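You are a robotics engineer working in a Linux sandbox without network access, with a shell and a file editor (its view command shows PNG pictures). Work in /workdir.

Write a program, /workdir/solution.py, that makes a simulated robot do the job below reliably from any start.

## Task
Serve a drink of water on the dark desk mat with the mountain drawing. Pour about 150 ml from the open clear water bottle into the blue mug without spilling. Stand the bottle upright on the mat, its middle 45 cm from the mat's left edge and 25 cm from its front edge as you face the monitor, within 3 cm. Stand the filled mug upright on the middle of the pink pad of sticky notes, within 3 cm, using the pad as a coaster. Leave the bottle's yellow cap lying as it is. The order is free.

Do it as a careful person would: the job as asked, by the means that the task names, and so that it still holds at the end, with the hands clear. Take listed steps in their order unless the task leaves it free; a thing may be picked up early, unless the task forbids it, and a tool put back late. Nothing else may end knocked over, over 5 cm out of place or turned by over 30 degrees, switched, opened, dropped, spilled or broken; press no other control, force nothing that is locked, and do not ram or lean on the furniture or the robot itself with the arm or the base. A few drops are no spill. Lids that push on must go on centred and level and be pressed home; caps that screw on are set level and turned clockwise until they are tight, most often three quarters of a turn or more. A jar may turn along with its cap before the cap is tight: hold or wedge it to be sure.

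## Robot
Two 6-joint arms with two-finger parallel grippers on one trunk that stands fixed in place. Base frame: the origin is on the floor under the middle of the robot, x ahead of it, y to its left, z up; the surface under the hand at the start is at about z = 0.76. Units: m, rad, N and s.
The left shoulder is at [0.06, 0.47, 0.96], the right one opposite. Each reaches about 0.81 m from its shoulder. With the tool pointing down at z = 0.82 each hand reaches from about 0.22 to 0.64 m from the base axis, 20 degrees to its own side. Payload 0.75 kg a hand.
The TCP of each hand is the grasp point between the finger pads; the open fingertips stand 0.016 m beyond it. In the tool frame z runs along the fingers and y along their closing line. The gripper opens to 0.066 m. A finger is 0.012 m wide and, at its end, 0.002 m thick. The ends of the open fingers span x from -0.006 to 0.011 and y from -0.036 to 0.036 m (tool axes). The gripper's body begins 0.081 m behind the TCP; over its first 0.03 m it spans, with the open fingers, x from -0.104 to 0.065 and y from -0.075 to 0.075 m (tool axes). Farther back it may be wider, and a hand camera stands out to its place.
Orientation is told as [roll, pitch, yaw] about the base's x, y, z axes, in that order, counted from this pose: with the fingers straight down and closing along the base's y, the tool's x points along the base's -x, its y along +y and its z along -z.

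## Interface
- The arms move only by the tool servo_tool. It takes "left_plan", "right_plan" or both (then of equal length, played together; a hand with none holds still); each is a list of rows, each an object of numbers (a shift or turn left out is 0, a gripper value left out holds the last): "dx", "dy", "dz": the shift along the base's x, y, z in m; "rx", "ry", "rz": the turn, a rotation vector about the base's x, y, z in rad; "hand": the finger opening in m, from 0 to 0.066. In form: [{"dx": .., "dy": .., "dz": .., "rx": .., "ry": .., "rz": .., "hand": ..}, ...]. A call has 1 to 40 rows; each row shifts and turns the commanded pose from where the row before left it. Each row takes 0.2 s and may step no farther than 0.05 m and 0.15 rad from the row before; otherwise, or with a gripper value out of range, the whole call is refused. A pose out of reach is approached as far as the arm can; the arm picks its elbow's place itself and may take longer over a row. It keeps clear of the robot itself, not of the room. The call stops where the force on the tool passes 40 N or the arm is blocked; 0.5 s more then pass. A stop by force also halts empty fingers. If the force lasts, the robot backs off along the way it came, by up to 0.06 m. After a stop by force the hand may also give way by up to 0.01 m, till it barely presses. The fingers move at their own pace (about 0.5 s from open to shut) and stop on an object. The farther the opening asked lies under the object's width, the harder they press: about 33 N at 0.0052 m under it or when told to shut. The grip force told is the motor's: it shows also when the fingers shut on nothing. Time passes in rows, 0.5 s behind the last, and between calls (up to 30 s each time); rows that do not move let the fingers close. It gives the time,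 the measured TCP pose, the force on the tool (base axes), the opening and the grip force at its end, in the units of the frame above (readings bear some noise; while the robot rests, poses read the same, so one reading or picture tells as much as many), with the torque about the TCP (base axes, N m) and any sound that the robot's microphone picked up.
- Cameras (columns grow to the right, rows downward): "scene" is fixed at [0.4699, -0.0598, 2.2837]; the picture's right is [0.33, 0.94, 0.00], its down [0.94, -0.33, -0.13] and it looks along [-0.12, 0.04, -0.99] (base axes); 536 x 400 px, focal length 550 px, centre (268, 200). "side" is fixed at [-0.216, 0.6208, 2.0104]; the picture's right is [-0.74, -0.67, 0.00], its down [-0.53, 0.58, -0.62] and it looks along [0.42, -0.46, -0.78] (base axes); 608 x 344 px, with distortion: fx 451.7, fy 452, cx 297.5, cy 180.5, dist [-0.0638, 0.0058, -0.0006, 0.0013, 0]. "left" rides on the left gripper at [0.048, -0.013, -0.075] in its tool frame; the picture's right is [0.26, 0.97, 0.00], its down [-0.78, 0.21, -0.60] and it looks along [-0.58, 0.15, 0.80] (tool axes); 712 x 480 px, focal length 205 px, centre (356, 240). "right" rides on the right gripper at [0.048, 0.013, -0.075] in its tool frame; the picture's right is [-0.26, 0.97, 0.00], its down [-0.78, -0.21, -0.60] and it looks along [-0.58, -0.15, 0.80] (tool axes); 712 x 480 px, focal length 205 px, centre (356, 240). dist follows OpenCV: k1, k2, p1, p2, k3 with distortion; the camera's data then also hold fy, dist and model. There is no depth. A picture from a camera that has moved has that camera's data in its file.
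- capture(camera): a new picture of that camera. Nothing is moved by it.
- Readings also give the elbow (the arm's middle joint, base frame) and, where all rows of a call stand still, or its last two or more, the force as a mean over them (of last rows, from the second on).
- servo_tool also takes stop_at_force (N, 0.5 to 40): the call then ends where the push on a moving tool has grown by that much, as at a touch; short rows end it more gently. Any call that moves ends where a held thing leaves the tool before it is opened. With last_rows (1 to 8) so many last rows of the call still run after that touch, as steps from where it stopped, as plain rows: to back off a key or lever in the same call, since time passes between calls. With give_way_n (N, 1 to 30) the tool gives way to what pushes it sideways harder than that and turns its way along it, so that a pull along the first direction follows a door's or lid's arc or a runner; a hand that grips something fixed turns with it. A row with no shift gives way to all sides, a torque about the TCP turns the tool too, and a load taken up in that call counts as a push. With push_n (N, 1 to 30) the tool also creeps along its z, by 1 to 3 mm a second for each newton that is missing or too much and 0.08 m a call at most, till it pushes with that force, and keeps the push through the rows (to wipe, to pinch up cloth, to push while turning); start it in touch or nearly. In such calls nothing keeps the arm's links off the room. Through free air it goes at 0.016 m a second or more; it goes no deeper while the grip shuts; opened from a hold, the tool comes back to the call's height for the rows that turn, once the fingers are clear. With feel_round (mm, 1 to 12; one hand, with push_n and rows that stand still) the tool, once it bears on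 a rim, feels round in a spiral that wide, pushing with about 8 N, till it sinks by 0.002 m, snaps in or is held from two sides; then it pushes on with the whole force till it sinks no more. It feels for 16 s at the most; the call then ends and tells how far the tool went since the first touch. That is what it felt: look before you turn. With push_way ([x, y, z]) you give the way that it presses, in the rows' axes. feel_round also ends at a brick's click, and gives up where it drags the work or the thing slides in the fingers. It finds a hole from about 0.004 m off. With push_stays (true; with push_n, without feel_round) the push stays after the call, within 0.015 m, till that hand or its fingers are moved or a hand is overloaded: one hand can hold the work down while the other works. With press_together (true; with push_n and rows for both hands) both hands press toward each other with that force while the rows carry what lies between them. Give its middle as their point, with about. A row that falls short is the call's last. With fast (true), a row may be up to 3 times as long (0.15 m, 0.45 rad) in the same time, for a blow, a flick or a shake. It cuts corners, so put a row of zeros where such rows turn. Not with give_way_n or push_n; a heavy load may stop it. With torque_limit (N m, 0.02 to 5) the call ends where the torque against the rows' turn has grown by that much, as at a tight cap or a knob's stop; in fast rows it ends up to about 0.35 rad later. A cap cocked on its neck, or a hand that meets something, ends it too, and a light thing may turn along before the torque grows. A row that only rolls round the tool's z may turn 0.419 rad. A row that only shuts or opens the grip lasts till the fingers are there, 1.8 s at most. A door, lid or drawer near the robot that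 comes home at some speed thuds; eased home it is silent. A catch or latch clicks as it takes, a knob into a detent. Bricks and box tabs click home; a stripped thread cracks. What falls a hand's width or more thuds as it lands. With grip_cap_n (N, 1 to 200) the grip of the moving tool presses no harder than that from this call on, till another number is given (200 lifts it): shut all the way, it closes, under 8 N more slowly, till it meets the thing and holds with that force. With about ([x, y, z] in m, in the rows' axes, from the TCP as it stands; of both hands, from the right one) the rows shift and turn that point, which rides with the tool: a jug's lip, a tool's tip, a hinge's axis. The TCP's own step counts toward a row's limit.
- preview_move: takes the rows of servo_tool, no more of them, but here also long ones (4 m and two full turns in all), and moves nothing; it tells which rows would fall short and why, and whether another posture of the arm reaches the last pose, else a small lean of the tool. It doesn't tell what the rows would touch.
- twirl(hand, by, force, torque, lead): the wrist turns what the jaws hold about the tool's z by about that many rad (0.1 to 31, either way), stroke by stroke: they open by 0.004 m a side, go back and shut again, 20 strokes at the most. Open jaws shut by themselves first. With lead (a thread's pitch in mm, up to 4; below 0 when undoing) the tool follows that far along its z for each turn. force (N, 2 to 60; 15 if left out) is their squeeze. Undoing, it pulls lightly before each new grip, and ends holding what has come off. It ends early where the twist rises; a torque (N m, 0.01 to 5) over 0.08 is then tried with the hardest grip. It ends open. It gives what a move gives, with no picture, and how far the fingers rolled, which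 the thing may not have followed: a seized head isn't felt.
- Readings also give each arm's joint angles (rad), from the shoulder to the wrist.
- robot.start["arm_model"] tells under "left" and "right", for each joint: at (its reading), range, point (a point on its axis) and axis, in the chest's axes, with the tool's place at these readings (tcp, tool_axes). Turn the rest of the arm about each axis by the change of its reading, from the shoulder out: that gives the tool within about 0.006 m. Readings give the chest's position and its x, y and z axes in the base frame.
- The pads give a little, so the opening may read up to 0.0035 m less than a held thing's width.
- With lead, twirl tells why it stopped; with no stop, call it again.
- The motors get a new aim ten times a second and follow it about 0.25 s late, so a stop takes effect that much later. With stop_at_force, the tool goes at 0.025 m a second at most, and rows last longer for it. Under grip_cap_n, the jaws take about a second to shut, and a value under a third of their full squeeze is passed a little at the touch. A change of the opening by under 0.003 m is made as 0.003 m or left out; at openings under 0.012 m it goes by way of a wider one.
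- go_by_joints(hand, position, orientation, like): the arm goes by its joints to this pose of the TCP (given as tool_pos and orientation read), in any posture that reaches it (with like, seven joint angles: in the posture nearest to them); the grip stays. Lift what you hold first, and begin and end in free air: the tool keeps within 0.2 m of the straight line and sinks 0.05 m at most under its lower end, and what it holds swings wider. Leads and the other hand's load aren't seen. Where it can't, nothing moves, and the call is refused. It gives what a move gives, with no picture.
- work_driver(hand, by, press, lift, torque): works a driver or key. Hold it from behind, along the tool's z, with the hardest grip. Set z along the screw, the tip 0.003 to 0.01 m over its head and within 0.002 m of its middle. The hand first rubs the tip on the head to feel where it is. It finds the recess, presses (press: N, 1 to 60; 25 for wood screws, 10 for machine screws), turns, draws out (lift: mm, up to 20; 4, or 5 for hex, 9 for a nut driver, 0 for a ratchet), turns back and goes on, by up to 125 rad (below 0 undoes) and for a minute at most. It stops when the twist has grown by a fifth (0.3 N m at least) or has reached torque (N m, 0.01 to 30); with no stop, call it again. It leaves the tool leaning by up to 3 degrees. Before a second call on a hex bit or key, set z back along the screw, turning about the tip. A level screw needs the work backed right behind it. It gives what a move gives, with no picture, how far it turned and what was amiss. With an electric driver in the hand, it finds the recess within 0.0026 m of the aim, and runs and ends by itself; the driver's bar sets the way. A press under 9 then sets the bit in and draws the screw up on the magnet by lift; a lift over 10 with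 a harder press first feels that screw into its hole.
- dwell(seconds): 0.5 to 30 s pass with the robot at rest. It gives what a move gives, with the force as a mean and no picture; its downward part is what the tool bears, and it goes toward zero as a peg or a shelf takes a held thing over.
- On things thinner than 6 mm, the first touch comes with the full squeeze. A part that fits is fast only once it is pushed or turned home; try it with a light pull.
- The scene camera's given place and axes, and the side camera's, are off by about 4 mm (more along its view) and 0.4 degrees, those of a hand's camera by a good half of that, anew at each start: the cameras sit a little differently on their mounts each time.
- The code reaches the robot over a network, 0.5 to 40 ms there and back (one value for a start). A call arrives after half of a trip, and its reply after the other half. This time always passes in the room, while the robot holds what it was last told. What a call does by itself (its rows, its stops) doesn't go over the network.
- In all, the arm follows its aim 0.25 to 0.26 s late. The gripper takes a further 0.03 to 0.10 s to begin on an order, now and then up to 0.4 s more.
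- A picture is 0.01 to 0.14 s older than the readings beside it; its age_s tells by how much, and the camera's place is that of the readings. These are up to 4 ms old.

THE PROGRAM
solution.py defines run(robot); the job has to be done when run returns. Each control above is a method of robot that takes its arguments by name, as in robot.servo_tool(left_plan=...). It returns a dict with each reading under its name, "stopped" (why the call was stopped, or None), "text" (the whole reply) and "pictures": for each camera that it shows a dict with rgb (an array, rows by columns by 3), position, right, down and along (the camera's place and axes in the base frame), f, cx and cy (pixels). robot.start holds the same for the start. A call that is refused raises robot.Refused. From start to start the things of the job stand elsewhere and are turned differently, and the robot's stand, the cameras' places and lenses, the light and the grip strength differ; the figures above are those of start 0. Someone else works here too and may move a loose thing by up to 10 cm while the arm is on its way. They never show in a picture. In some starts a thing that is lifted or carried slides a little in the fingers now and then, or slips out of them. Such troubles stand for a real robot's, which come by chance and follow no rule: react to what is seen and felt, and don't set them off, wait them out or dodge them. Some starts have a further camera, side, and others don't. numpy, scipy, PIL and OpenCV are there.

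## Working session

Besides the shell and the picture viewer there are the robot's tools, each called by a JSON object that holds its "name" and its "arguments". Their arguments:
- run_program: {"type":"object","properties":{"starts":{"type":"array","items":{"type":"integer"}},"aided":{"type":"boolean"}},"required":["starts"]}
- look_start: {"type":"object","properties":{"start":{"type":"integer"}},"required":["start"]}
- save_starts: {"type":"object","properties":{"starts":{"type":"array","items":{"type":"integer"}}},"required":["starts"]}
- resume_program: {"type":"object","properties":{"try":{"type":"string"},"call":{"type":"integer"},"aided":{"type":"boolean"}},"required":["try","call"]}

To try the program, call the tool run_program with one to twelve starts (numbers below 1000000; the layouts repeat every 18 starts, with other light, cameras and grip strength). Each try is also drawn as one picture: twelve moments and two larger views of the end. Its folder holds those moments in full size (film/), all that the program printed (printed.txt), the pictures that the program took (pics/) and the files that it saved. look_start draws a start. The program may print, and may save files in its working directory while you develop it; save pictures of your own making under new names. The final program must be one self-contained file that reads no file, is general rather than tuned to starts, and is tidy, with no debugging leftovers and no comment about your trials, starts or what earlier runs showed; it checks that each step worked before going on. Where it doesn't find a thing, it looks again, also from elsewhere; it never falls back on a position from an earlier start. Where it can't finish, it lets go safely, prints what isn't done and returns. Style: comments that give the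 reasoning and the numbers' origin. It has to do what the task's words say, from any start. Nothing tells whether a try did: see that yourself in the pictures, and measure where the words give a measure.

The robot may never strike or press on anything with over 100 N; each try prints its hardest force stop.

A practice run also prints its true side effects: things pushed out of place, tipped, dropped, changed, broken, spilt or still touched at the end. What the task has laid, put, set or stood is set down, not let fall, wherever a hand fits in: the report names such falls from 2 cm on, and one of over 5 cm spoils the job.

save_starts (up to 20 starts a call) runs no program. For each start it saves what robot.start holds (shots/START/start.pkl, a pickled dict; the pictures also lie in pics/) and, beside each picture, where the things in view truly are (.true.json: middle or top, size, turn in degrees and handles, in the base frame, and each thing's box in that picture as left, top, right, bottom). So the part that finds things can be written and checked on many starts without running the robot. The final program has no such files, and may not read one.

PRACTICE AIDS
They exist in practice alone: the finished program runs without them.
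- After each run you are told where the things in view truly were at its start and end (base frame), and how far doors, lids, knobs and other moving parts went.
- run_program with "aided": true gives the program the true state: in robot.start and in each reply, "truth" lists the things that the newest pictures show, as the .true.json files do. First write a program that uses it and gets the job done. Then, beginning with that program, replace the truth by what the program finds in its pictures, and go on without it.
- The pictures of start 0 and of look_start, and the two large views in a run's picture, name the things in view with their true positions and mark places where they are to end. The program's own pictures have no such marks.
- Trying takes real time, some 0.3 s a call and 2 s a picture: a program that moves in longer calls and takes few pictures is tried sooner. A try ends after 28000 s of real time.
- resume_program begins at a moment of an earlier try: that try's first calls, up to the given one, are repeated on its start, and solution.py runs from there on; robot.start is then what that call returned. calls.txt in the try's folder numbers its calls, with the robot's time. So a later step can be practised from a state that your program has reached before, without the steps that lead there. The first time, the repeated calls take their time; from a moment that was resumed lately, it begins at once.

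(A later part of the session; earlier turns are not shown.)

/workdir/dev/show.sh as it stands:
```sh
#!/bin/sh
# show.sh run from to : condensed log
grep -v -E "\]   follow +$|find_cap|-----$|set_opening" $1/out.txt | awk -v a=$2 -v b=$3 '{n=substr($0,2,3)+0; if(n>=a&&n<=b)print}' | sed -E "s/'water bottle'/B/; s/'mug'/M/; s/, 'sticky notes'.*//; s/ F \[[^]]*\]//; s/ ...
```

```bash
cd /workdir && echo ---7; dev/show.sh runs/008_start7 0 16; echo ---34; dev/show.sh runs/008_start34 10 50 | grep -v "follow load" | cut -c1-150
```

```text
---7
[ 1 3] move left to [ 240. 550. 1060.] err(tool) [-0.5 0.4 -1. ] rot [2. 0.2 0.2] w 0.0659 sl [ 2. 16. 7. 5. 5. 5.] 
[ 2 4.8] move right to [ 240. -550. 1060.] err(tool) [ 0.5 1.4 -5.6] rot [ 0.2 -0.7 0.4] w 0.0659 sl [ 2. 16. 7. 5. 5. 5.] 
[ 3 4.8] truth {B: ([513, -109, 870], 0), M: ([331, 159, 811], 0)
[ 3 4.8] find_mat [419.3 45.5 763. ] -0.4 -9.5 (0.3s)
[ 4 4.8] truth {B: ([513, -109, 870], 0), M: ([331, 159, 811], 0)
[ 4 4.8] find_camera left [ 45.5 -12.7 -72.3] 
[ 4 4.8] locate span 8 [ 9. 2.1 -3.7] [ 2.7 -1.6 -2.4] (0.8s)
[ 4 4.8] correct left offs [ 0.1 -1.6 -1.5 3.1 0.9 2.9] q [ 24.9 108.3 106.4 -1. 93.7 55.1] 
[ 5 4.8] truth {B: ([513, -109, 870], 0), M: ([331, 159, 811], 0)
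[ 5 4.8] find_camera right [ 50.3 8.9 -74.2] 
[ 5 4.8] locate span 8 [14. -0.3 1.1] [ 1.5 -0.6 -0.5] 
[ 5 4.8] correct right offs [ 0.6 -2.4 -3.3 1.6 1.3 1.2] q [-23.9 110.3 106.8 0.2 92.8 -33.4] 
[ 6 4.8] truth {B: ([513, -109, 870], 0), M: ([331, 159, 811], 0)
[ 6 4.8] find_pad [302.8 -4.1 763. ] q 0.76 
[ 6 4.8] find_mug [338.3 140.5 763. ] q 0.87 
[ 6 4.8] fit_rim [339.1 140.9 763. ] q 0.60 
[ 6 4.8] find_handle 87.0 
[ 6 4.8] find_bottle [ 520.3 -107.5 763. ] q 0.21 
[ 6 4.8] carry_mug left pitch 90.0 side 1.0 az -79.7->-77.9 to [302.8 -4.1 773. ] merit 33.3
[ 7 7.8] plan_route room [55.4 55. ] min 55.0 len 453.9 
[ 8 10.5] move left to [282. 277.6 975. ] err(tool) [ 0.6 -1.8 -0.7] rot [-0.7 0.5 -0.6] w 0.0300 sl [ 2. 16. 7. 5. 5. 5.] 
[ 9 10.5] truth {B: ([513, -109, 870], 0), M: ([331, 159, 811], 0)
[ 9 10.5] find_pad [302.9 -4. 763. ] q 0.76 
[ 9 10.5] find_mug [338.3 140.5 763. ] q 0.88 
[ 9 10.5] fit_rim [338.9 141. 763. ] q 0.62 
[ 9 10.5] find_bottle [ 520.3 -107.5 763. ] q 0.21 
[ 10 10.5] truth {B: ([513, -109, 870], 0), M: ([331, 159, 811], 0)
[ 10 10.5] locate span 3 [ 2.9 -1.8 -1.5] [ 0.2 -0.2 0. ] (0.6s)
[ 10 10.5] correct left offs [ 0.1 -2.3 -1.9 3.3 0.6 2.9] q [-41.8 89.5 107. -2.2 72.8 18.6] 
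[ 10 10.5] plan_route room [91.9 55. ] min 55.0 len 149.2 
[ 11 13] move left to [303. 134.4 931. ] err(tool) [ 2.1 -1.6 3.6] rot [0.2 0.4 0.5] w 0.0300 sl [ 2. 16. 7. 5. 5. 5.] 
[ 12 13] truth {B: ([513, -109, 870], 0), M: ([331, 159, 811], 0)
[ 12 13] locate span 3 [0. 1.3 5. ] [0.1 0. 0.2] (0.5s)
[ 12 13] correct left offs [ 0.2 -1.8 -2.2 3.3 1.5 2.8] q [-54.3 66.4 87.2 -3.3 68.7 23.2] 
[ 12 13] find_mug [339.1 140.9 763. ] q 0.85 
[ 12 13] fit_rim [340.8 140.1 763. ] q 0.72 
[ 12 13] fit_rim [340.8 140.1 763. ] q 0.72 
[ 13 15.1] move left to [304.6 133.5 876. ] err(tool) [-1.3 0.2 -0. ] rot [-0.2 -0.3 -0.3] w 0.0300 sl [ 2. 16. 7. 5. 5. 5.] 
[ 14 15.1] truth {B: ([513, -109, 870], 0), M: ([398, 129, 811], 0)
[ 14 15.1] locate span 3 [0.3 0.4 1. ] [0.1 0.1 0. ] (0.5s)
[ 14 15.1] correct left offs [ 0.3 -1.7 -2.3 3.3 1.7 2.8] q [-54.3 61.3 91.3 -3.2 58.6 22.5] 
[ 14 15.1] find_mug [309.1 166.9 763. ] q 0.66 
[ 14 15.1] fit_rim [311. 165.9 763. ] q 0.49 
[ 14 15.1] fit_rim [338.4 142.1 763. ] q 0.46 
[ 14 15.1] PRINT Setback: the mug is not where it was.
[ 15 17.2] move left to [305.3 132.8 933. ] err(tool) [0.2 0.3 1.5] rot [ 0.3 0.4 -0.1] w 0.0300 sl [ 2. 16. 7. 5. 5. 5.] 
[ 15 17.2] plan_route room [55.5 59.1] min 55.5 len 441.2 
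[ 16 20.7] move left to [ 240. 550. 1060.] err(tool) [-2.9 -1.5 -4.9] rot [-0. -1. 0.7] w 0.0300 sl [ 2. 16. 7. 5. 5. 5.] 
---34
[ 10 15.6] move left to [430.9 71.6 954.9] err(tool) [ 3.3 -1.8 4.1] rot [ 0.1 0.1 -0.2] w 0.0660 sl [ 2. 16. 7. 5. 5. 5.] 
[ 11 15.6] truth {B: ([412, -289, 870], 0), M: ([423, 46, 811], 0)
[ 11 15.6] locate span 3 [-2.2 -0.3 0.3] [ 0.2 -0. 0. ] (0.5s)
[ 11 15.6] correct left offs [-0.7 0.3 0.8 2.9 0.6 -0.5] q [-38.4 52.5 67.6 -30.1 57.2 62.8] 
[ 11 15.6] find_mug [417.7 35. 763. ] q 0.95 
[ 11 15.6] fit_rim [417.8 33.6 763. ] q 0.88 
[ 11 15.6] fit_rim [417.8 33.6 763. ] q 0.88 
[ 12 19.4] plan_route room [34.8 33. ] min 33.0 len 272.6 (0.7s)
[ 13 22.1] move right to [ 363.4 -513.6 989.3] err(tool) [-6.4 3.6 -1.8] rot [-0.6 -1.3 1. ] w 0.0660 sl [ 2. 16. 7. 5. 5. 5.] 
[ 14 22.1] truth {B: ([412, -289, 870], 0), M: ([423, 46, 811], 0)
[ 14 22.1] find_pad [ 291.1 -216.4 763. ] q 0.78 
[ 14 22.1] find_mug [418.4 35.5 763. ] q 0.80 
[ 14 22.1] fit_rim [418. 34.9 763. ] q 0.62 
[ 14 22.1] find_bottle [ 408.4 -282.5 763. ] q 0.28 
[ 14 22.1] plan_route room [36.9 33. ] min 32.1 len 155.6 
[ 15 24.1] move right to [ 328.3 -391.2 902. ] err(tool) [-0.5 -0.4 -2.8] rot [ 0.1 -0.2 -0.1] w 0.0660 sl [ 2. 16. 7. 5. 5. 5.] 
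[ 16 24.1] truth {B: ([412, -289, 870], 0), M: ([423, 46, 811], 0)
[ 16 24.1] find_pad [ 291.1 -216.4 763. ] q 0.78 
[ 16 24.1] find_mug [418.4 35.5 763. ] q 0.80 
[ 16 24.1] fit_rim [418. 35.2 763. ] q 0.56 
[ 16 24.1] find_bottle [ 408.4 -284.5 763. ] q 0.28 
[ 17 24.1] truth {B: ([412, -289, 870], 0), M: ([423, 46, 811], 0)
[ 17 24.1] fit_bottle foot [ 409.8 -280.3 767.5] dlabel [5. 2.1 4.5] lean [ 2.3 -0.1] q 0.20/0.21 (1.5s)
[ 17 24.1] correct right offs [-0.4 -3.2 1.4 0.8 -3.9 -5.2] q [-28.8 69.2 147. -84.6 -71.7 10.8] 
[ 18 27.7] move right to [ 367.2 -339. 856.5] err(tool) [ 3. -0.4 0.9] rot [-0.2 0.3 0.1] w 0.0660 sl [ 2. 16. 7. 5. 5. 5.] 
[ 19 27.7] truth {B: ([412, -289, 870], 0), M: ([423, 46, 811], 0)
[ 19 27.7] fit_bottle foot [ 397.5 -299.5 763.3] dlabel [-5.4 -8.2 -0.3] lean [3.5 5.7] q 0.13/0.34 (1.4s)
[ 19 27.7] PRINT Setback: the bottle is not where it was.
[ 19 27.7] plan_route room [29.9 35. ] min 29.9 len 341.3 (0.7s)
[ 20 33.3] move right to [ 370. -610. 1060.] err(tool) [-1.7 1.5 -0.9] rot [ 0.4 -0.3 -1.5] w 0.0660 sl [ 2. 16. 7. 5. 5. 5.] 
[ 20 33.3] plan_route room [66.1 59.1] min 59.1 len 524.7 
[ 21 37.4] move left to [ 240. 550. 1060.] err(tool) [ -4. -0.1 -11.1] rot [ 0.2 -0.7 0.9] w 0.0660 sl [ 2. 16. 7. 5. 5. 5.] 
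[ 22 37.4] truth {B: ([412, -289, 870], 0), M: ([423, 46, 811], 0)
[ 22 37.4] find_pad [ 291.1 -216.4 763. ] q 0.78 
[ 22 37.4] find_mug [418.4 35.5 763. ] q 0.79 
[ 22 37.4] fit_rim [418. 35.1 763. ] q 0.57 
[ 22 37.4] find_handle 87.0 
[ 22 37.4] find_bottle [ 408.4 -282.5 763. ] q 0.26 
[ 22 37.4] serve az 24.7 watch [431.2 71.7 954.9] [-90.3 60. 0. ]
[ 22 37.4] plan_route room [56. 62.] min 56.0 len 524.9 
[ 23 41.1] move left to [374.8 214.6 989.8] err(tool) [ 2.9 -1.2 5.4] rot [-0.3 0.3 -0.5] w 0.0660 sl [ 2. 16. 7. 5. 5. 5.] 
[ 24 41.1] truth {B: ([412, -289, 870], 0), M: ([423, 46, 811], 0)
[ 24 41.1] find_pad [ 291.2 -216.4 763. ] q 0.77 
[ 24 41.1] find_mug [418.4 35.5 763. ] q 0.80 
[ 24 41.1] fit_rim [418.1 35.2 763. ] q 0.58 
[ 24 41.1] find_bottle [ 408.4 -282.5 763. ] q 0.27 
[ 25 41.1] truth {B: ([412, -289, 870], 0), M: ([423, 46, 811], 0)
[ 25 41.1] locate span 3 [1.5 0.3 0.4] [-0.3 0.1 0. ] (0.5s)
[ 25 41.1] correct left offs [-0.4 0.2 0.6 2.6 0.7 -0.2] q [-32.1 78.4 95.3 -18.4 56.4 46.4] 
[ 25 41.1] plan_route room [84.7 62. ] min 62.0 len 156.8 
[ 26 43.7] move left to [431.2 71.7 954.9] err(tool) [ 3.7 -0.7 3.8] rot [ 0.4 0.3 -0.4] w 0.0660 sl [ 2. 16. 7. 5. 5. 5.] 
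[ 27 43.7] truth {B: ([412, -289, 870], 0), M: ([423, 46, 811], 0)
[ 27 43.7] locate span 3 [-1.9 -0.9 -0.7] [ 0.3 -0.1 0. ] (0.5s)
[ 27 43.7] correct left offs [-0.7 0.3 0.9 2.9 0.5 -0.5] q [-38.3 52. 66.8 -29.9 58. 62.6] 
[ 27 43.7] find_mug [418. 35.1 763. ] q 0.95 
[ 27 43.7] fit_rim [417.9 33.5 763. ] q 0.85 
[ 27 43.7] fit_rim [417.9 33.5 763. ] q 0.85 
[ 27 43.7] plan_route room [34.9 33. ] min 33.0 len 274.4 (0.7s)
[ 28 47.4] move right to [ 358.3 -517. 987.6] err(tool) [2.5 0. 1. ] rot [-0.2 0.3 1.3] w 0.0660 sl [ 2. 16. 7. 5. 5. 5.] 
[ 29 47.4] truth {B: ([412, -289, 870], 0), M: ([423, 46, 811], 0)
[ 29 47.4] find_pad [ 291.1 -216.5 763. ] q 0.78 
[ 29 47.4] find_mug [418.4 35.5 763. ] q 0.80 
[ 29 47.4] fit_rim [417.9 34.8 763. ] q 0.58 
[ 29 47.4] find_bottle [ 408.4 -282.5 763. ] q 0.28 
[ 29 47.4] plan_route room [40.3 33. ] min 32.6 len 153.6 
[ 30 49.4] move right to [ 328.3 -391.2 902. ] err(tool) [-2.1 -2.3 -1.6] rot [ 0.4 -0.3 -0. ] w 0.0660 sl [ 2. 16. 7. 5. 5. 5.] 
[ 31 49.4] truth {B: ([412, -289, 870], 0), M: ([423, 46, 811], 0)
[ 31 49.4] find_pad [ 291.1 -216.5 763. ] q 0.78 
[ 31 49.4] find_mug [418.4 35.5 763. ] q 0.80 
[ 31 49.4] fit_rim [418. 35.1 763. ] q 0.57 
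[ 31 49.4] find_bottle [ 408.4 -282.5 763. ] q 0.27 
[ 32 49.4] truth {B: ([412, -289, 870], 0), M: ([423, 46, 811], 0)
[ 32 49.4] fit_bottle foot [ 407.4 -282.4 760.1] dlabel [-0.8 0.3 -2.9] lean [0.1 0.1] q 0.25/0.18 (1.4s)
[ 32 49.4] correct right offs [-0.5 -2.6 1.3 0.6 -4. -4.4] q [-26.3 73.3 145.7 -84. -69.4 18.3] 
[ 33 52.9] move right to [ 367.2 -339. 856.5] err(tool) [ 1.7 1.5 -0.4] rot [-0.3 0.3 0.1] w 0.0660 sl [ 2. 16. 7. 5. 5. 5.] 
[ 34 52.9] truth {B: ([412, -289, 870], 0), M: ([423, 46, 811], 0)
[ 34 52.9] fit_bottle foot [ 406.5 -291. 755.6] dlabel [-2.5 -7.2 -7.4] lean [-0.4 0.9] q 0.20/0.34 (1.3s)
[ 34 52.9] correct right offs [ 1.4 -1.1 1.1 1.9 -3.6 -2.1] q [ -6.6 56.6 140.2 -62. -69.5 6.8] 
[ 35 55.4] move right to [ 383.3 -317.4 853. ] err(tool) [1.8 0.7 0.3] rot [-0.1 0.1 0.2] w 0.0660 sl [ 2. 16. 7. 5. 5. 5.] 
[ 36 55.4] truth {B: ([412, -289, 870], 0), M: ([423, 46, 811], 0)
[ 36 55.4] fit_bottle foot [ 408.8 -283.3 761.5] dlabel [-0.4 -0.2 -1.5] lean [-0.5 0.4] q 0.16/0.30 (1.5s)
[ 36 55.4] correct right offs [ 1.4 -0.8 1. 1.5 -3.4 -1. ] q [ -2. 53.5 137.2 -56.8 -68.9 5.7] 
[ 37 57.9] move right to [ 391.1 -307. 853. ] err(tool) [ 1.8 0.1 -0.5] rot [ 0.4 0.5 -0.1] w 0.0660 sl [ 2. 16. 7. 5. 5. 5.] 
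[ 38 57.9] truth {B: ([412, -289, 870], 0), M: ([423, 46, 811], 0)
[ 38 57.9] fit_bottle foot [ 408.3 -281.4 762.6] dlabel [ 0.1 0.2 -0.4] lean [ 0.1 -0.5] q 0.18/0.31 (1.5s)
[ 38 57.9] correct right offs [ 1.4 -0.3 1.2 1.6 -2.8 -1.1] q [ 1. 53.4 136.1 -53.5 -67.7 5.4] 
[ 39 60.4] move right to [ 399.5 -295.8 853. ] err(tool) [-1.4 -1.3 -0.1] rot [-0.2 -0.2 0.3] w 0.0660 sl [ 2. 16. 7. 5. 5. 2.] 
[ 40 60.4] truth {B: ([412, -289, 870], 0), M: ([423, 46, 811], 0)
[ 40 60.4] fit_bottle foot [ 408.1 -282.5 762.5] dlabel [-0.3 -0.3 -0.5] lean [-0. -0.2] q 0.18/0.31 (1.4s)
[ 41 62.8] move right to [ 405.7 -287.2 852.5] err(tool) [0.1 1.1 1.1] rot [-0.2 -0. -0. ] w 0.0660 sl [ 2. 16. 7. 5. 5. 2.] 
[ 42 62.8] truth {B: ([412, -289, 870], 0), M: ([423, 46, 811], 0)
[ 42 62.8] fit_bottle foot [ 408.3 -282.6 762.2] dlabel [ 0.1 -0.1 -0.3] lean [-0.1 -0.1] q 0.13/0.27 (1.4s)
[ 43 65.2] move right to [ 411.8 -279.2 852.2] err(tool) [ 1.4 0.2 -0.9] rot [ 0.3 0.2 -0.2] w 0.0660 sl [ 2. 16. 7. 5. 5. 2.] 
[ 44 65.2] truth {B: ([412, -289, 870], 0), M: ([423, 46, 811], 0)
[ 44 65.2] fit_bottle foot [ 418.8 -273.6 764.1] dlabel [5.9 5.3 1.7] lean [-3. -2.4] q 0.17/0.24 (1.4s)
[ 45 67.6] move right to [ 422.4 -270.1 854.1] err(tool) [ 1.3 -0.4 0.2] rot [-0. 0.1 0. ] w 0.0660 sl [ 2. 16. 7. 5. 5. 2.] 
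[ 46 67.6] truth {B: ([412, -289, 870], 0), M: ([423, 46, 811], 0)
[ 46 67.6] fit_bottle foot [ 419.9 -280.6 762.4] dlabel [-4.1 -7.5 -1.9] lean [-3.3 -0.3] q 0.15/0.24 (1.4s)
[ 47 70] move right to [ 423.5 -277. 852.4] err(tool) [-2.8 2.3 1.7] rot [-0.5 -0.5 0.2] w 0.0660 sl [ 3. 16. 7. 4. 2. 2.] 
[ 48 70] truth {B: ([413, -293, 870], 2), M: ([423, 46, 811], 0)
[ 48 70] fit_bottle foot [ 443.9 -272.5 766. ] dlabel [8.1 0.4 1.9] lean [-10.1 -4.9] q 0.27/0.23 (1.2s)
[ 48 70] PRINT Setback: the bottle is not where it was.
[ 49 73.6] move right to [ 423. -273.8 923. ] err(tool) [ 1. -1.5 -0.6] rot [ 0.3 0. -0.3] w 0.0660 sl [ 3. 16. 7. 4. 2. 2.] 
[ 50 75.2] move right to [ 381.6 -330.2 923. ] err(tool) [-3.6 -1.3 0.5] rot [-0.3 -0.3 -0.4] w 0.0660 sl [ 3. 16. 7. 4. 2. 2.] 
[ 50 75.2] plan_route room [22.6 35. ] min 22.6 len 310.7 
```

```bash
cd /workdir && echo ---26; grep -E "TEXT|PRINT" runs/008_start26/out.txt | cut -c1-220; dev/show.sh runs/008_start26 17 34;  dev/show.sh runs/008_start26 192 204
```

```text
---26
[ 26   33.1]   TEXT ['stopped in row 3 (left hand): the force on the tool passed its limit at 40 N (the readings are from after the stop); the commanded pose is now the measured one'] stopped in row 3 (left hand): the fo
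[ 28   35.4]   TEXT ['stopped in row 3 (left hand): the force on the tool passed its limit at 40 N (the readings are from after the stop); the commanded pose is now the measured one'] stopped in row 3 (left hand): the fo
[ 30   37.5]   TEXT ['stopped in row 3 (left hand): the force on the tool passed its limit at 40 N (the readings are from after the stop); the commanded pose is now the measured one'] stopped in row 3 (left hand): the fo
[ 31   38.6] PRINT Setback: the left hand does not get to its place.
[ 36   42.1]   TEXT ['stopped in row 2 (left hand): the force on the tool passed its limit at 40 N (the readings are from after the stop); the commanded pose is now the measured one'] stopped in row 2 (left hand): the fo
[ 40   45.6]   TEXT ['stopped in row 1 (left hand): the force on the tool passed its limit at 40 N (the readings are from after the stop); the commanded pose is now the measured one'] stopped in row 1 (left hand): the fo
[156  137.6] PRINT The mug holds 151 ml.
[195  188.3]   TEXT ['stopped in row 2 (right hand): the force on the tool passed its limit at 40 N (the readings are from after the stop); the commanded pose is now the measured one'] stopped in row 2 (right hand): the 
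[197  190.3]   TEXT ['stopped in row 2 (right hand): the force on the tool passed its limit at 40 N (the readings are from after the stop); the commanded pose is now the measured one'] stopped in row 2 (right hand): the 
[199  192.6]   TEXT ['stopped in row 2 (right hand): the force on the tool passed its limit at 40 N (the readings are from after the stop); the commanded pose is now the measured one'] stopped in row 2 (right hand): the 
[200  193.5] PRINT Setback: the right hand does not get to its place.
[239  247.6] PRINT Done: the drink is served.
[ 17 23.4] take left width 0.0048 foot(tool) [ 0.4 37.9 75.5] 
[ 18 24.7] follow load [447.5 57.4 778.8] tilt 2.0 
[ 18 24.7] move left to [418.8 73.7 868.6] err(tool) [ 0.4 -2.3 13. ] rot [1.9 0.5 0.1] w 0.0046 sl [ 2. 16. 7. 5. 5. 3.] 
[ 19 24.7] truth {B: ([420, -340, 870], 0), M: ([445, 71, 826], 3)
[ 19 24.7] locate span 3 [-0.2 0.3 -1. ] [ 0.1 -0.1 0. ] (0.5s)
[ 19 24.7] correct left offs [ 2.1 0.1 -0.5 -2.1 2.8 3. ] q [-49.9 35. 51.4 2. 73.4 71. ] 
[ 19 24.7] fit_held_mug foot [447. 61.1 777.7] dlabel [-0.8 1.6 -0.2] lean [ 1.1 -2.6] q 0.88 
[ 20 26.4] follow load [451.3 51.8 792.5] tilt 0.3 
[ 20 26.4] move left to [419.5 71.8 868.5] err(tool) [-1.6 0.9 0.7] rot [-0.3 -0.2 -0.2] w 0.0046 sl [ 2. 16. 7. 4. 2. 3.] 
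[ 21 26.4] truth {B: ([420, -340, 870], 0), M: ([448, 64, 840], 1)
[ 21 26.4] find_pad [ 369.7 -212.2 763. ] q 0.78 
[ 21 26.4] find_bottle [ 420.1 -335.1 763. ] q 0.27 
[ 21 26.4] plan_route room [45.5 48.1] min 45.5 len 179.6 
[ 22 29.7] follow load [277.2 41.2 805.6] tilt 1.1 
[ 22 29.7] move left to [240.1 60.8 868.5] err(tool) [ 1.9 4.3 -12. ] rot [-1. 0.5 -0.2] w 0.0034 sl [ 2. 16. 7. 4. 2. 3.] 
[ 23 29.7] truth {B: ([420, -340, 870], 0), M: ([275, 64, 815], 6)
[ 23 29.7] find_pad [ 369.7 -211.8 763. ] q 0.77 
[ 23 29.7] find_bottle [ 420.1 -335.1 763. ] q 0.26 
[ 24 29.7] truth {B: ([420, -340, 870], 0), M: ([274, 64, 815], 6)
[ 24 29.7] locate span 3 [-0.8 6.5 1.4] [-0. 0. -0.1] (0.5s)
[ 24 29.7] correct left offs [ 2.3 1.3 1.1 -2.1 2.3 3.4] q [-67.9 55.2 81.7 2.2 59.8 54.7] 
[ 24 29.7] fit_held_mug foot [272.8 59.9 789.9] dlabel [ 0.6 3.2 -17.6] lean [ 1.6 -5.6] q 0.47 
[ 25 31.9] follow load [269.5 34.1 796. ] tilt 2.3 
[ 25 31.9] move left to [239.8 57.8 862.1] err(tool) [ -7. 2.6 -22.4] rot [-1.8 -1.4 -0.1] w 0.0036 sl [ 2. 16. 7. 4. 2. 3.] 
[ 26 33.1] TEXT ['stopped in row 3 (left hand): the force on the tool passed its limit at 40 N (the readings are from after the stop); the commanded pose is now the measu
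[ 27 34.4] follow load [269.9 31.9 796.1] tilt 2.8 
[ 27 34.4] move left to [239.8 57.8 862.1] err(tool) [ -7.9 3.4 -22. ] rot [-2.2 -1.8 0.1] w 0.0036 sl [ 2. 16. 7. 4. 2. 3.] 
[ 28 35.4] TEXT ['stopped in row 3 (left hand): the force on the tool passed its limit at 40 N (the readings are from after the stop); the commanded pose is now the measu
[ 29 36.5] follow load [269.8 33.7 794.8] tilt 2.5 
[ 29 36.5] move left to [239.8 57.8 862.1] err(tool) [ -6.7 2.6 -21. ] rot [-2. -1.5 0.1] w 0.0036 sl [ 2. 16. 7. 4. 2. 3.] 
[ 30 37.5] TEXT ['stopped in row 3 (left hand): the force on the tool passed its limit at 40 N (the readings are from after the stop); the commanded pose is now the measu
[ 31 38.6] follow load [269.7 33.9 794.3] tilt 2.4 
[ 31 38.6] move left to [239.8 57.8 862.1] err(tool) [ -6.6 2.5 -20.6] rot [-1.9 -1.5 0. ] w 0.0036 sl [ 2. 16. 7. 4. 2. 3.] 
[ 31 38.6] PRINT Setback: the left hand does not get to its place.
[ 32 38.6] truth {B: ([420, -340, 870], 0), M: ([272, 54, 819], 11)
[ 32 38.6] find_pad [ 369.6 -212.1 763. ] q 0.78 
[ 32 38.6] find_bottle [ 420.1 -335.1 763. ] q 0.25 
[ 33 38.6] truth {B: ([420, -340, 870], 0), M: ([272, 54, 819], 11)
[ 33 38.6] locate span 3 [-0.2 0.4 -0.2] [-0.1 0.3 -0. ] (0.5s)
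[ 33 38.6] correct left offs [ 2.4 1.3 1.2 -2.5 2.3 3.7] q [-68.8 58.2 86.9 0.9 49.4 54.8] 
[ 33 38.6] fit_held_mug foot [271.2 38.8 785.1] dlabel [ 0.4 0.8 -9. ] lean [-1.7 -0.1] q 0.56 
[ 33 38.6] plan_route room [47.5 48.1] min 47.5 len 10.0 
[ 34 40.2] follow load [271.7 46.3 782.2] tilt 0.9 
[ 34 40.2] move left to [239.7 57.2 892.1] err(tool) [ 4.6 -1.8 9.8] rot [0.8 0.5 0.2] w 0.0034 sl [ 2. 16. 7. 4. 7. 3.] 
[192 184.9] truth {B: ([463, -215, 870], 0), M: ([363, -206, 827], 4)
[192 184.9] find_pad [ 371.9 -215.2 763. ] q 0.28 
[192 184.9] find_bottle [ 464.1 -211.1 763. ] q 0.24 
[193 184.9] truth {B: ([463, -215, 870], 0), M: ([363, -206, 827], 4)
[193 184.9] locate span 3 [-4.7 -1. -0.7] [ 0.4 -0. -0.2] (0.4s)
[193 184.9] correct right offs [-1.7 -0.9 -1.3 4.3 1.5 -0. ] q [ 44. 69.5 101.7 -2.4 57.1 -58.4] 
[193 184.9] fit_held_mug foot [ 357.4 -209.8 808.2] dlabel [-3.2 -4.5 -2.4] lean [ 1.2 -7.7] q 0.48 
[194 187.3] follow load [ 372.9 -214. 798.5] tilt 2.2 
[194 187.3] move right to [ 336.7 -216.5 860.9] err(tool) [ 1.2 -1.4 -15.7] rot [ 1.7 -1.4 0.2] w 0.0036 sl [ 1. 16. 7. 2. 2. 3.] 
[195 188.3] TEXT ['stopped in row 2 (right hand): the force on the tool passed its limit at 40 N (the readings are from after the stop); the commanded pose is now the mea
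[196 189.2] follow load [ 374.4 -212.9 797. ] tilt 1.9 
[196 189.2] move right to [ 336.7 -216.5 860.9] err(tool) [ -0.4 -3.2 -14.4] rot [ 1.6 -1. 0.4] w 0.0036 sl [ 1. 16. 7. 2. 2. 3.] 
[197 190.3] TEXT ['stopped in row 2 (right hand): the force on the tool passed its limit at 40 N (the readings are from after the stop); the commanded pose is now the mea
[198 191.2] follow load [ 374.4 -212.8 795.7] tilt 1.9 
[198 191.2] move right to [ 336.7 -216.5 860.9] err(tool) [ -0.4 -3.2 -13.1] rot [ 1.6 -1. 0.1] w 0.0036 sl [ 1. 16. 7. 2. 2. 3.] 
[199 192.6] TEXT ['stopped in row 2 (right hand): the force on the tool passed its limit at 40 N (the readings are from after the stop); the commanded pose is now the mea
[200 193.5] follow load [ 374.6 -212.5 795.6] tilt 1.9 
[200 193.5] move right to [ 336.7 -216.5 860.9] err(tool) [ -0.9 -3.4 -13. ] rot [ 1.6 -0.9 0.2] w 0.0036 sl [ 1. 16. 7. 2. 2. 3.] 
[200 193.5] PRINT Setback: the right hand does not get to its place.
[201 193.5] truth {B: ([463, -215, 870], 0), M: ([381, -202, 820], 0)
[201 193.5] find_pad [ 674.9 -575.9 763. ] q 0.33 
[201 193.5] find_bottle [ 464.1 -211.1 763. ] q 0.26 
[202 193.5] truth {B: ([463, -215, 870], 0), M: ([381, -202, 820], 1)
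[202 193.5] locate span 3 [-0. -0.5 0.6] [-0.1 -0.1 0.1] (0.4s)
[202 193.5] correct right offs [-1.7 -0.8 -1.2 4.2 1.5 0. ] q [ 46.7 64.3 97.2 -9.9 59.2 -51.9] 
[202 193.5] fit_held_mug foot [ 387. -211. 791.3] dlabel [ 0.2 2.1 -6.1] lean [-9.1 -1.2] q 0.54 
[202 193.5] plan_route room [ 6.1 37. ] min 6.1 len 267.3 (0.6s)
[204 210.3] follow load [ 420.3 -323.1 774.7] tilt 1.5 
[204 210.3] move right to [ 454.4 -341.6 882.4] err(tool) [-9.6 -8.2 16.3] rot [ 0. -1.4 -0.6] w 0.0053 sl [ 1. 16. 7. 2. 2. 3.] 
```

```bash
cd /workdir && cat dev/h2.py; cat dev/g1.py dev/g3.py dev/c1.py; for r in runs/00[78]*; do echo $r; grep -E "truth|fit_held_mug" $r/out.txt | grep -B1 fit_held_mug | grep -v "^--" | sed -E "s/'water bottle': \(\[[^)]*\), //; s/, 'sticky notes'.*//; s/\.0([],])/\1/g; s/ +/ /g; s/truth//; s/fit_held_mug//" | paste - - | sed -E 's/\t\[ ?[0-9]+ [0-9.]+\]//' | cut -c1-150; done
```

```text
from h1 import *
ims=[]
for run in runs(sys.argv[1]):
    d,L,P=runlog(run+'/'); T=truths(d)
    for i,e in enumerate([e for e in L if e['kind']=='fit_held_mug']):
        v=View(pic(P[e['n']])).placed(e['pos'],e['axes']); (f,u),q=fit_held_mug(v,e['start'])
        tr=T.get(e['n'],{}).get('mug',([0,0,0],-1))
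        print(run,e['n'],e['cam'],'fit tilt %.1f true'%(np.degrees(np.arccos(u[2]))),tr[1],'dz %.1f'%((f+u*.0475)[2]*1000-tr[0][2]),'q %.2f'%q,'rim moved',(f+u*MUG_H-e['start'][0]-e['start'][1]*MUG_H)*1000)
        im=draw(v,[(mugpts(v,(f,u)),(255,0,0))],(100,0,612,400)); cv2.putText(im,run+f" {e['n']}",(5,390),0,.8,(255,255,0),2); ims.append(cv2.resize(im,None,fx=.6,fy=.6,interpolation=cv2.INTER_AREA))
sheet(ims,6,'/workdir/v/a.png')
from common import *
import sys
d,L,P=runlog(sys.argv[1]+'/'); ims=[]
for n in map(int,sys.argv[3:]):
    im=pic(P[n])['rgb']; im=(255*(im/255.)**.7).astype(np.uint8); im=cv2.resize(im,(640,432)); cv2.putText(im,str(n),(5,25),0,.8,(255,255,0),2); ims.append(im)
sheet(ims,int(sys.argv[2]),'/workdir/v/a.png')
from h1 import *
def botpts(v,b):
    fl=flank_angle(v,b,BOTTLE_R)
    return np.vstack([on_thing(v,b,np.linspace(-fl,fl,20),BOTTLE_R,np.array([[LABEL_LOW],[LABEL_TOP]])),on_thing(v,b,[[-fl],[fl]],BOTTLE_R,np.linspace(0.01,0.13,20)),on_thing(v,b,np.linspace(0,6.28,16),RING_R,RING_Z)])
if __name__=='__main__':
    ims=[]
    for a in sys.argv[1:]:
        run,ns=a.split(':'); d,L,P=runlog(run+'/')
        for n in map(int,ns.split(',')):
            e=[e for e in L if e['kind']=='fit_bottle' and e['n']==n][0]; v=View(pic(P[n])).placed(e['pos'],e['axes'])
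            im=draw(v,[(botpts(v,e['start']),(0,255,255))]+([(botpts(v,e['fit']),(255,0,0))] if e['fit'] else []),(190,0,510,480)); cv2.putText(im,run[4:]+f" {n}",(5,470),0,.8,(255,255,0),2); ims.append(im)
    sheet(ims,4,'/workdir/v/a.png')
from common import *
from lib import *
import sys,re
np.set_printoptions(precision=1,suppress=True,linewidth=200)
def cam_of(d):
    m=[l for l in open(d+'/out.txt') if 'find_camera right' in l][0]; pos=np.array(list(map(float,re.findall(r'-?\d+\.\d*',m.split('right')[1])[:3])))/1000
    s=pic(d+'/pics/000_right.png'); ax=np.array([[-0.26,0.97,0],[-0.78,-0.21,-0.60],[-0.58,-0.15,0.80]]).T
    return pos
for run in (sys.argv[1:] if __name__=="__main__" else []):
    d,L,P=runlog(run); cp=cam_of(d); seen=set(); last=None
    for e in L:
        if e['kind']=='servo_tool' and 'right_plan' in e['kw']: last=e['r']
        if e['kind']=='fit_label' and e['n'] not in seen:
            seen.add(e['n']); v=View(pic(P[e['n']])); R=Rot.from_euler('xyz',last['right_orientation']).as_matrix()@TOOL_DOWN; ca=R.T@v.axes
            T=e['axes']@ca.T; p=e['pos']-T@cp; (f,u),q=e['fit']
            c=f+0.09*u; print(run,e['n'],last['right_gripper_width'],'centre(tool)',T.T@(c-p)*1000,'axis',np.degrees(T.T@u),round(q,2))
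runs/007_start1
[ 18 21.9]  {'mug': ([413, 63, 821], 2)  foot [405.1 43.2 774. ] d [-2.9 0.3 2.6] dtilt [-0.2 1.5 0. ] q 0.46 
[ 23 26.4]  {'mug': ([277, 10, 851], 2)  foot [267.6 -9.8 805.3] d [ 1.5 -0.5 -0.9] dtilt [ 0. -0.7 0. ] q 0.52 
runs/007_start10
[ 18 21.3]  {'mug': ([297, 198, 831], 1)  foot [309.6 190.6 783.3] d [ 0.3 3.7 -1.4] dtilt [-0. -0.3 -0. ] q 0.38 
[ 23 25.7]  {'mug': ([307, 46, 832], 1)  foot [301.8 28. 794. ] d [-15.9 -9.1 10.1] dtilt [-3.8 5.6 0. ] q 0.38 
[172 152.8]  {'mug': ([326, 50, 824], 3)  foot [331.2 41.3 777.6] d [-1.8 -2.5 0.1] dtilt [-0.9 1. -0. ] q 0.34 
[177 156.8]  {'mug': ([362, -84, 854], 1)  foot [368.2 -88.3 806.3] d [ 1.1 1.7 -1. ] dtilt [ 0.7 -0.2 0. ] q 0.27 
runs/007_start12
[138 117]  {'mug': ([346, 216, 813], 3)  foot [343.7 190.5 766.2] d [ -5.2 0.1 -16.3] dtilt [-1.6 2.1 0.1] q 0.50 
[145 124]  {'mug': ([320, -50, 838], 0)  foot [320.8 -73.8 791.2] d [-0.6 0.3 -0.1] dtilt [0.2 0.3 0. ] q 0.54 
runs/007_start16
runs/007_start2
[ 18 21.7]  {'mug': ([465, 91, 822], 3)  foot [439.8 66.8 781.4] d [-13.1 1.4 7.2] dtilt [-1.1 7. 0.2] q 0.41 
[ 23 26.5]  {'mug': ([367, 46, 845], 7)  foot [350. 22.9 802.8] d [ 1. 1.6 -0.1] dtilt [ 0.9 -0.9 0. ] q 0.40 
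runs/007_start4
[246 205.7]  {'mug': ([392, 204, 826], 3)  foot [389.7 181.8 781.6] d [-8.5 -0.9 1.6] dtilt [-2.9 1.1 0.1] q 0.35 
[253 214]  {'mug': ([352, -67, 832], 1)  foot [ 346.5 -101.1 794.5] d [ -8.4 -13.7 7.4] dtilt [-8.9 3.8 0.1] q 0.26 
runs/007_start6
[ 28 34.1]  {'mug': ([402, 216, 828], 3)  foot [408.8 200.1 781. ] d [-0.6 -5. -0.8] dtilt [-2.4 -1.4 -0. ] q 0.64 
[ 35 41.7]  {'mug': ([260, -65, 842], 3)  foot [275.7 -81.2 793.6] d [ 0.3 -0.3 -0.5] dtilt [-0.2 -0.2 -0. ] q 0.57 
runs/007_start9
[ 18 22.7]  {'mug': ([491, 75, 821], 1)  foot [484.4 54.5 774.2] d [-1.7 0.5 0.9] dtilt [-0.4 -0.1 0. ] q 0.42 
[ 23 27.9]  {'mug': ([317, 29, 843], 1)  foot [311.7 5.3 796.3] d [-0. -0.8 -0.5] dtilt [-0.3 0.2 -0. ] q 0.32 
[167 152]  {'mug': ([314, 35, 825], 2)  foot [298.8 20.6 781.8] d [-7.9 7.9 3.5] dtilt [ 4.4 4. -0.1] q 0.40 
[174 158.6]  {'mug': ([261, -183, 848], 8)  foot [ 256.6 -212.4 802.9] d [ 6.3 -13.9 -8.2] dtilt [-8.2 -3.6 -0.1] q 0.56 
runs/008_start11
[ 18 17.4]  {'mug': ([419, 364, 834], 3)  foot [420.1 336.3 788.4] dlabel [-2.4 1.8 0.1] lean [0. 3.1] q 0.93 
[ 25 27.3]  {'mug': ([303, -76, 838], 1)  foot [ 293.6 -104.4 802.7] dlabel [-4.1 2. 4.4] lean [-5. 3.6] q 0.62 
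runs/008_start13
[ 18 21.4]  {'mug': ([331, 104, 833], 2)  foot [335.8 89.8 787. ] dlabel [-0.1 7.3 2.1] lean [2.5 0.6] q 1.07 
[ 23 26.6]  {'mug': ([276, -84, 845], 1)  foot [284. -98.8 798.9] dlabel [ 0.2 -0.2 0.2] lean [-0.5 0.3] q 0.84 
runs/008_start14
[ 18 21.7]  {'mug': ([436, 144, 829], 3)  foot [435.3 124.6 781.6] dlabel [ 0.6 3.3 -0.4] lean [ 2.8 -0.2] q 0.71 
[ 23 26.3]  {'mug': ([350, 17, 858], 1)  foot [354.4 -1.2 809. ] dlabel [ 1.4 -0.3 -1.8] lean [-1.7 -0.4] q 0.68 
runs/008_start15
[ 18 21.9]  {'mug': ([441, 89, 827], 2)  foot [450.1 81.9 781.3] dlabel [-2. 4.7 4.6] lean [ 0.4 -1.1] q 0.65 
[ 23 26.6]  {'mug': ([306, 52, 815], 2)  foot [315.9 43.2 767.7] dlabel [ 0.2 -1.3 -27.1] lean [ 2.3 -0. ] q 0.84 
[178 168.1]  {'mug': ([300, 48, 823], 3)  foot [315.3 40.1 775.3] dlabel [-4.2 -2.1 -1.2] lean [-2.1 1.5] q 1.23 
[185 177.3]  {'mug': ([320, -252, 854], 2)  foot [ 336.9 -252.7 804.9] dlabel [ 0.4 0.2 -1. ] lean [-0.7 -4.2] q 1.17 
runs/008_start17
[ 18 22]  {'mug': ([414, 202, 832], 1)  foot [416.1 188.6 784.3] dlabel [-1.8 1.5 -0.6] lean [-0.5 -0.7] q 1.04 
[ 25 29]  {'mug': ([260, 8, 851], 1)  foot [261.1 -6.2 803. ] dlabel [-0.1 0.3 -0.4] lean [-0.3 0.5] q 1.09 
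runs/008_start19
[ 18 22.8]  {'mug': ([411, 66, 829], 1)  foot [410.7 50.5 780.7] dlabel [-0.2 3.9 0.9] lean [ 0.9 -0.5] q 0.86 
[ 23 27.6]  {'mug': ([272, 11, 854], 2)  foot [269.8 -4.2 805.8] dlabel [ 0. -2. -2.6] lean [-1.4 -2.3] q 0.77 (0.3s)
runs/008_start20
[ 18 19.7]  {'mug': ([465, 91, 827], 3)  foot [458.8 76.2 777.2] dlabel [ 1. 2.9 -0.7] lean [ 1.8 -1.8] q 0.71 
[ 23 23.9]  {'mug': ([354, 45, 859], 1)  foot [348.4 30.6 811.1] dlabel [-0.7 0.4 0.9] lean [-0.1 0. ] q 0.64 (0.3s)
runs/008_start26
[ 19 24.7]  {'mug': ([445, 71, 826], 3)  foot [447. 61.1 777.7] dlabel [-0.8 1.6 -0.2] lean [ 1.1 -2.6] q 0.88 
[ 24 29.7]  {'mug': ([274, 64, 815], 6)  foot [272.8 59.9 789.9] dlabel [ 0.6 3.2 -17.6] lean [ 1.6 -5.6] q 0.47 
[ 33 38.6]  {'mug': ([272, 54, 819], 11)  foot [271.2 38.8 785.1] dlabel [ 0.4 0.8 -9. ] lean [-1.7 -0.1] q 0.56 
[186 177.4]  {'mug': ([279, 51, 826], 1)  foot [276.1 40.5 777.7] dlabel [ 0.2 -5.8 2. ] lean [-0.2 1.2] q 1.09 
[193 184.9]  {'mug': ([363, -206, 827], 4)  foot [ 357.4 -209.8 808.2] dlabel [-3.2 -4.5 -2.4] lean [ 1.2 -7.7] q 0.48 
[202 193.5]  {'mug': ([381, -202, 820], 1)  foot [ 387. -211. 791.3] dlabel [ 0.2 2.1 -6.1] lean [-9.1 -1.2] q 0.54 
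[224 231.2]  {'mug': ([402, -333, 834], 1)  foot [ 418.5 -314.6 782.4] dlabel [-3.8 1.4 -1.2] lean [-0.3 -0.4] q 0.99 
[229 236.2]  {'mug': ([360, -229, 855], 3)  foot [ 379.3 -216.1 805.9] dlabel [ 0.6 1. -1. ] lean [-1.5 1.5] q 0.77 
runs/008_start3
[ 18 22.1]  {'mug': ([419, 121, 833], 5)  foot [418.9 102.1 788.5] dlabel [-0.2 8.2 3.9] lean [2.9 3.6] q 0.90 
[ 25 29]  {'mug': ([314, -87, 845], 0)  foot [ 314.5 -105.8 800.7] dlabel [0. 0.1 1.4] lean [0.4 1.7] q 0.79 
runs/008_start34
[199 213.3]  {'mug': ([415, 38, 820], 1)  foot [413. 29. 774.5] dlabel [-2.9 -7.6 0.6] lean [-0.6 -1.1] q 0.83 
[207 223.1]  {'mug': ([285, -204, 862], 5)  foot [ 289.9 -208.1 814.7] dlabel [-1.7 1.5 -1.8] lean [-1.8 -6.4] q 0.98 
runs/008_start5
[ 18 22.4]  {'mug': ([431, 41, 823], 3)  foot [424.7 21.6 777.3] dlabel [-2.6 4.4 -0. ] lean [-2.4 2.4] q 0.97 
[ 23 27.7]  {'mug': ([277, -78, 851], 1)  foot [268.6 -97.4 805. ] dlabel [-1. 0.2 -0.4] lean [-1.2 1. ] q 0.88 
runs/008_start7
[ 28 32.7]  {'mug': ([391, 134, 832], 1)  foot [405.1 117.4 784.4] dlabel [-2.9 3.8 -0.2] lean [ 0.5 -0.6] q 0.95 
[ 33 37.5]  {'mug': ([291, 10, 850], 1)  foot [306. -8.3 802.2] dlabel [ 0.2 -0.2 -0.3] lean [-1.1 -0. ] q 0.99 
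```

```bash
cd /workdir/dev && python g3.py 008_start34:17,19,34,40,42,44,46,48
```

```text
(no output)
```

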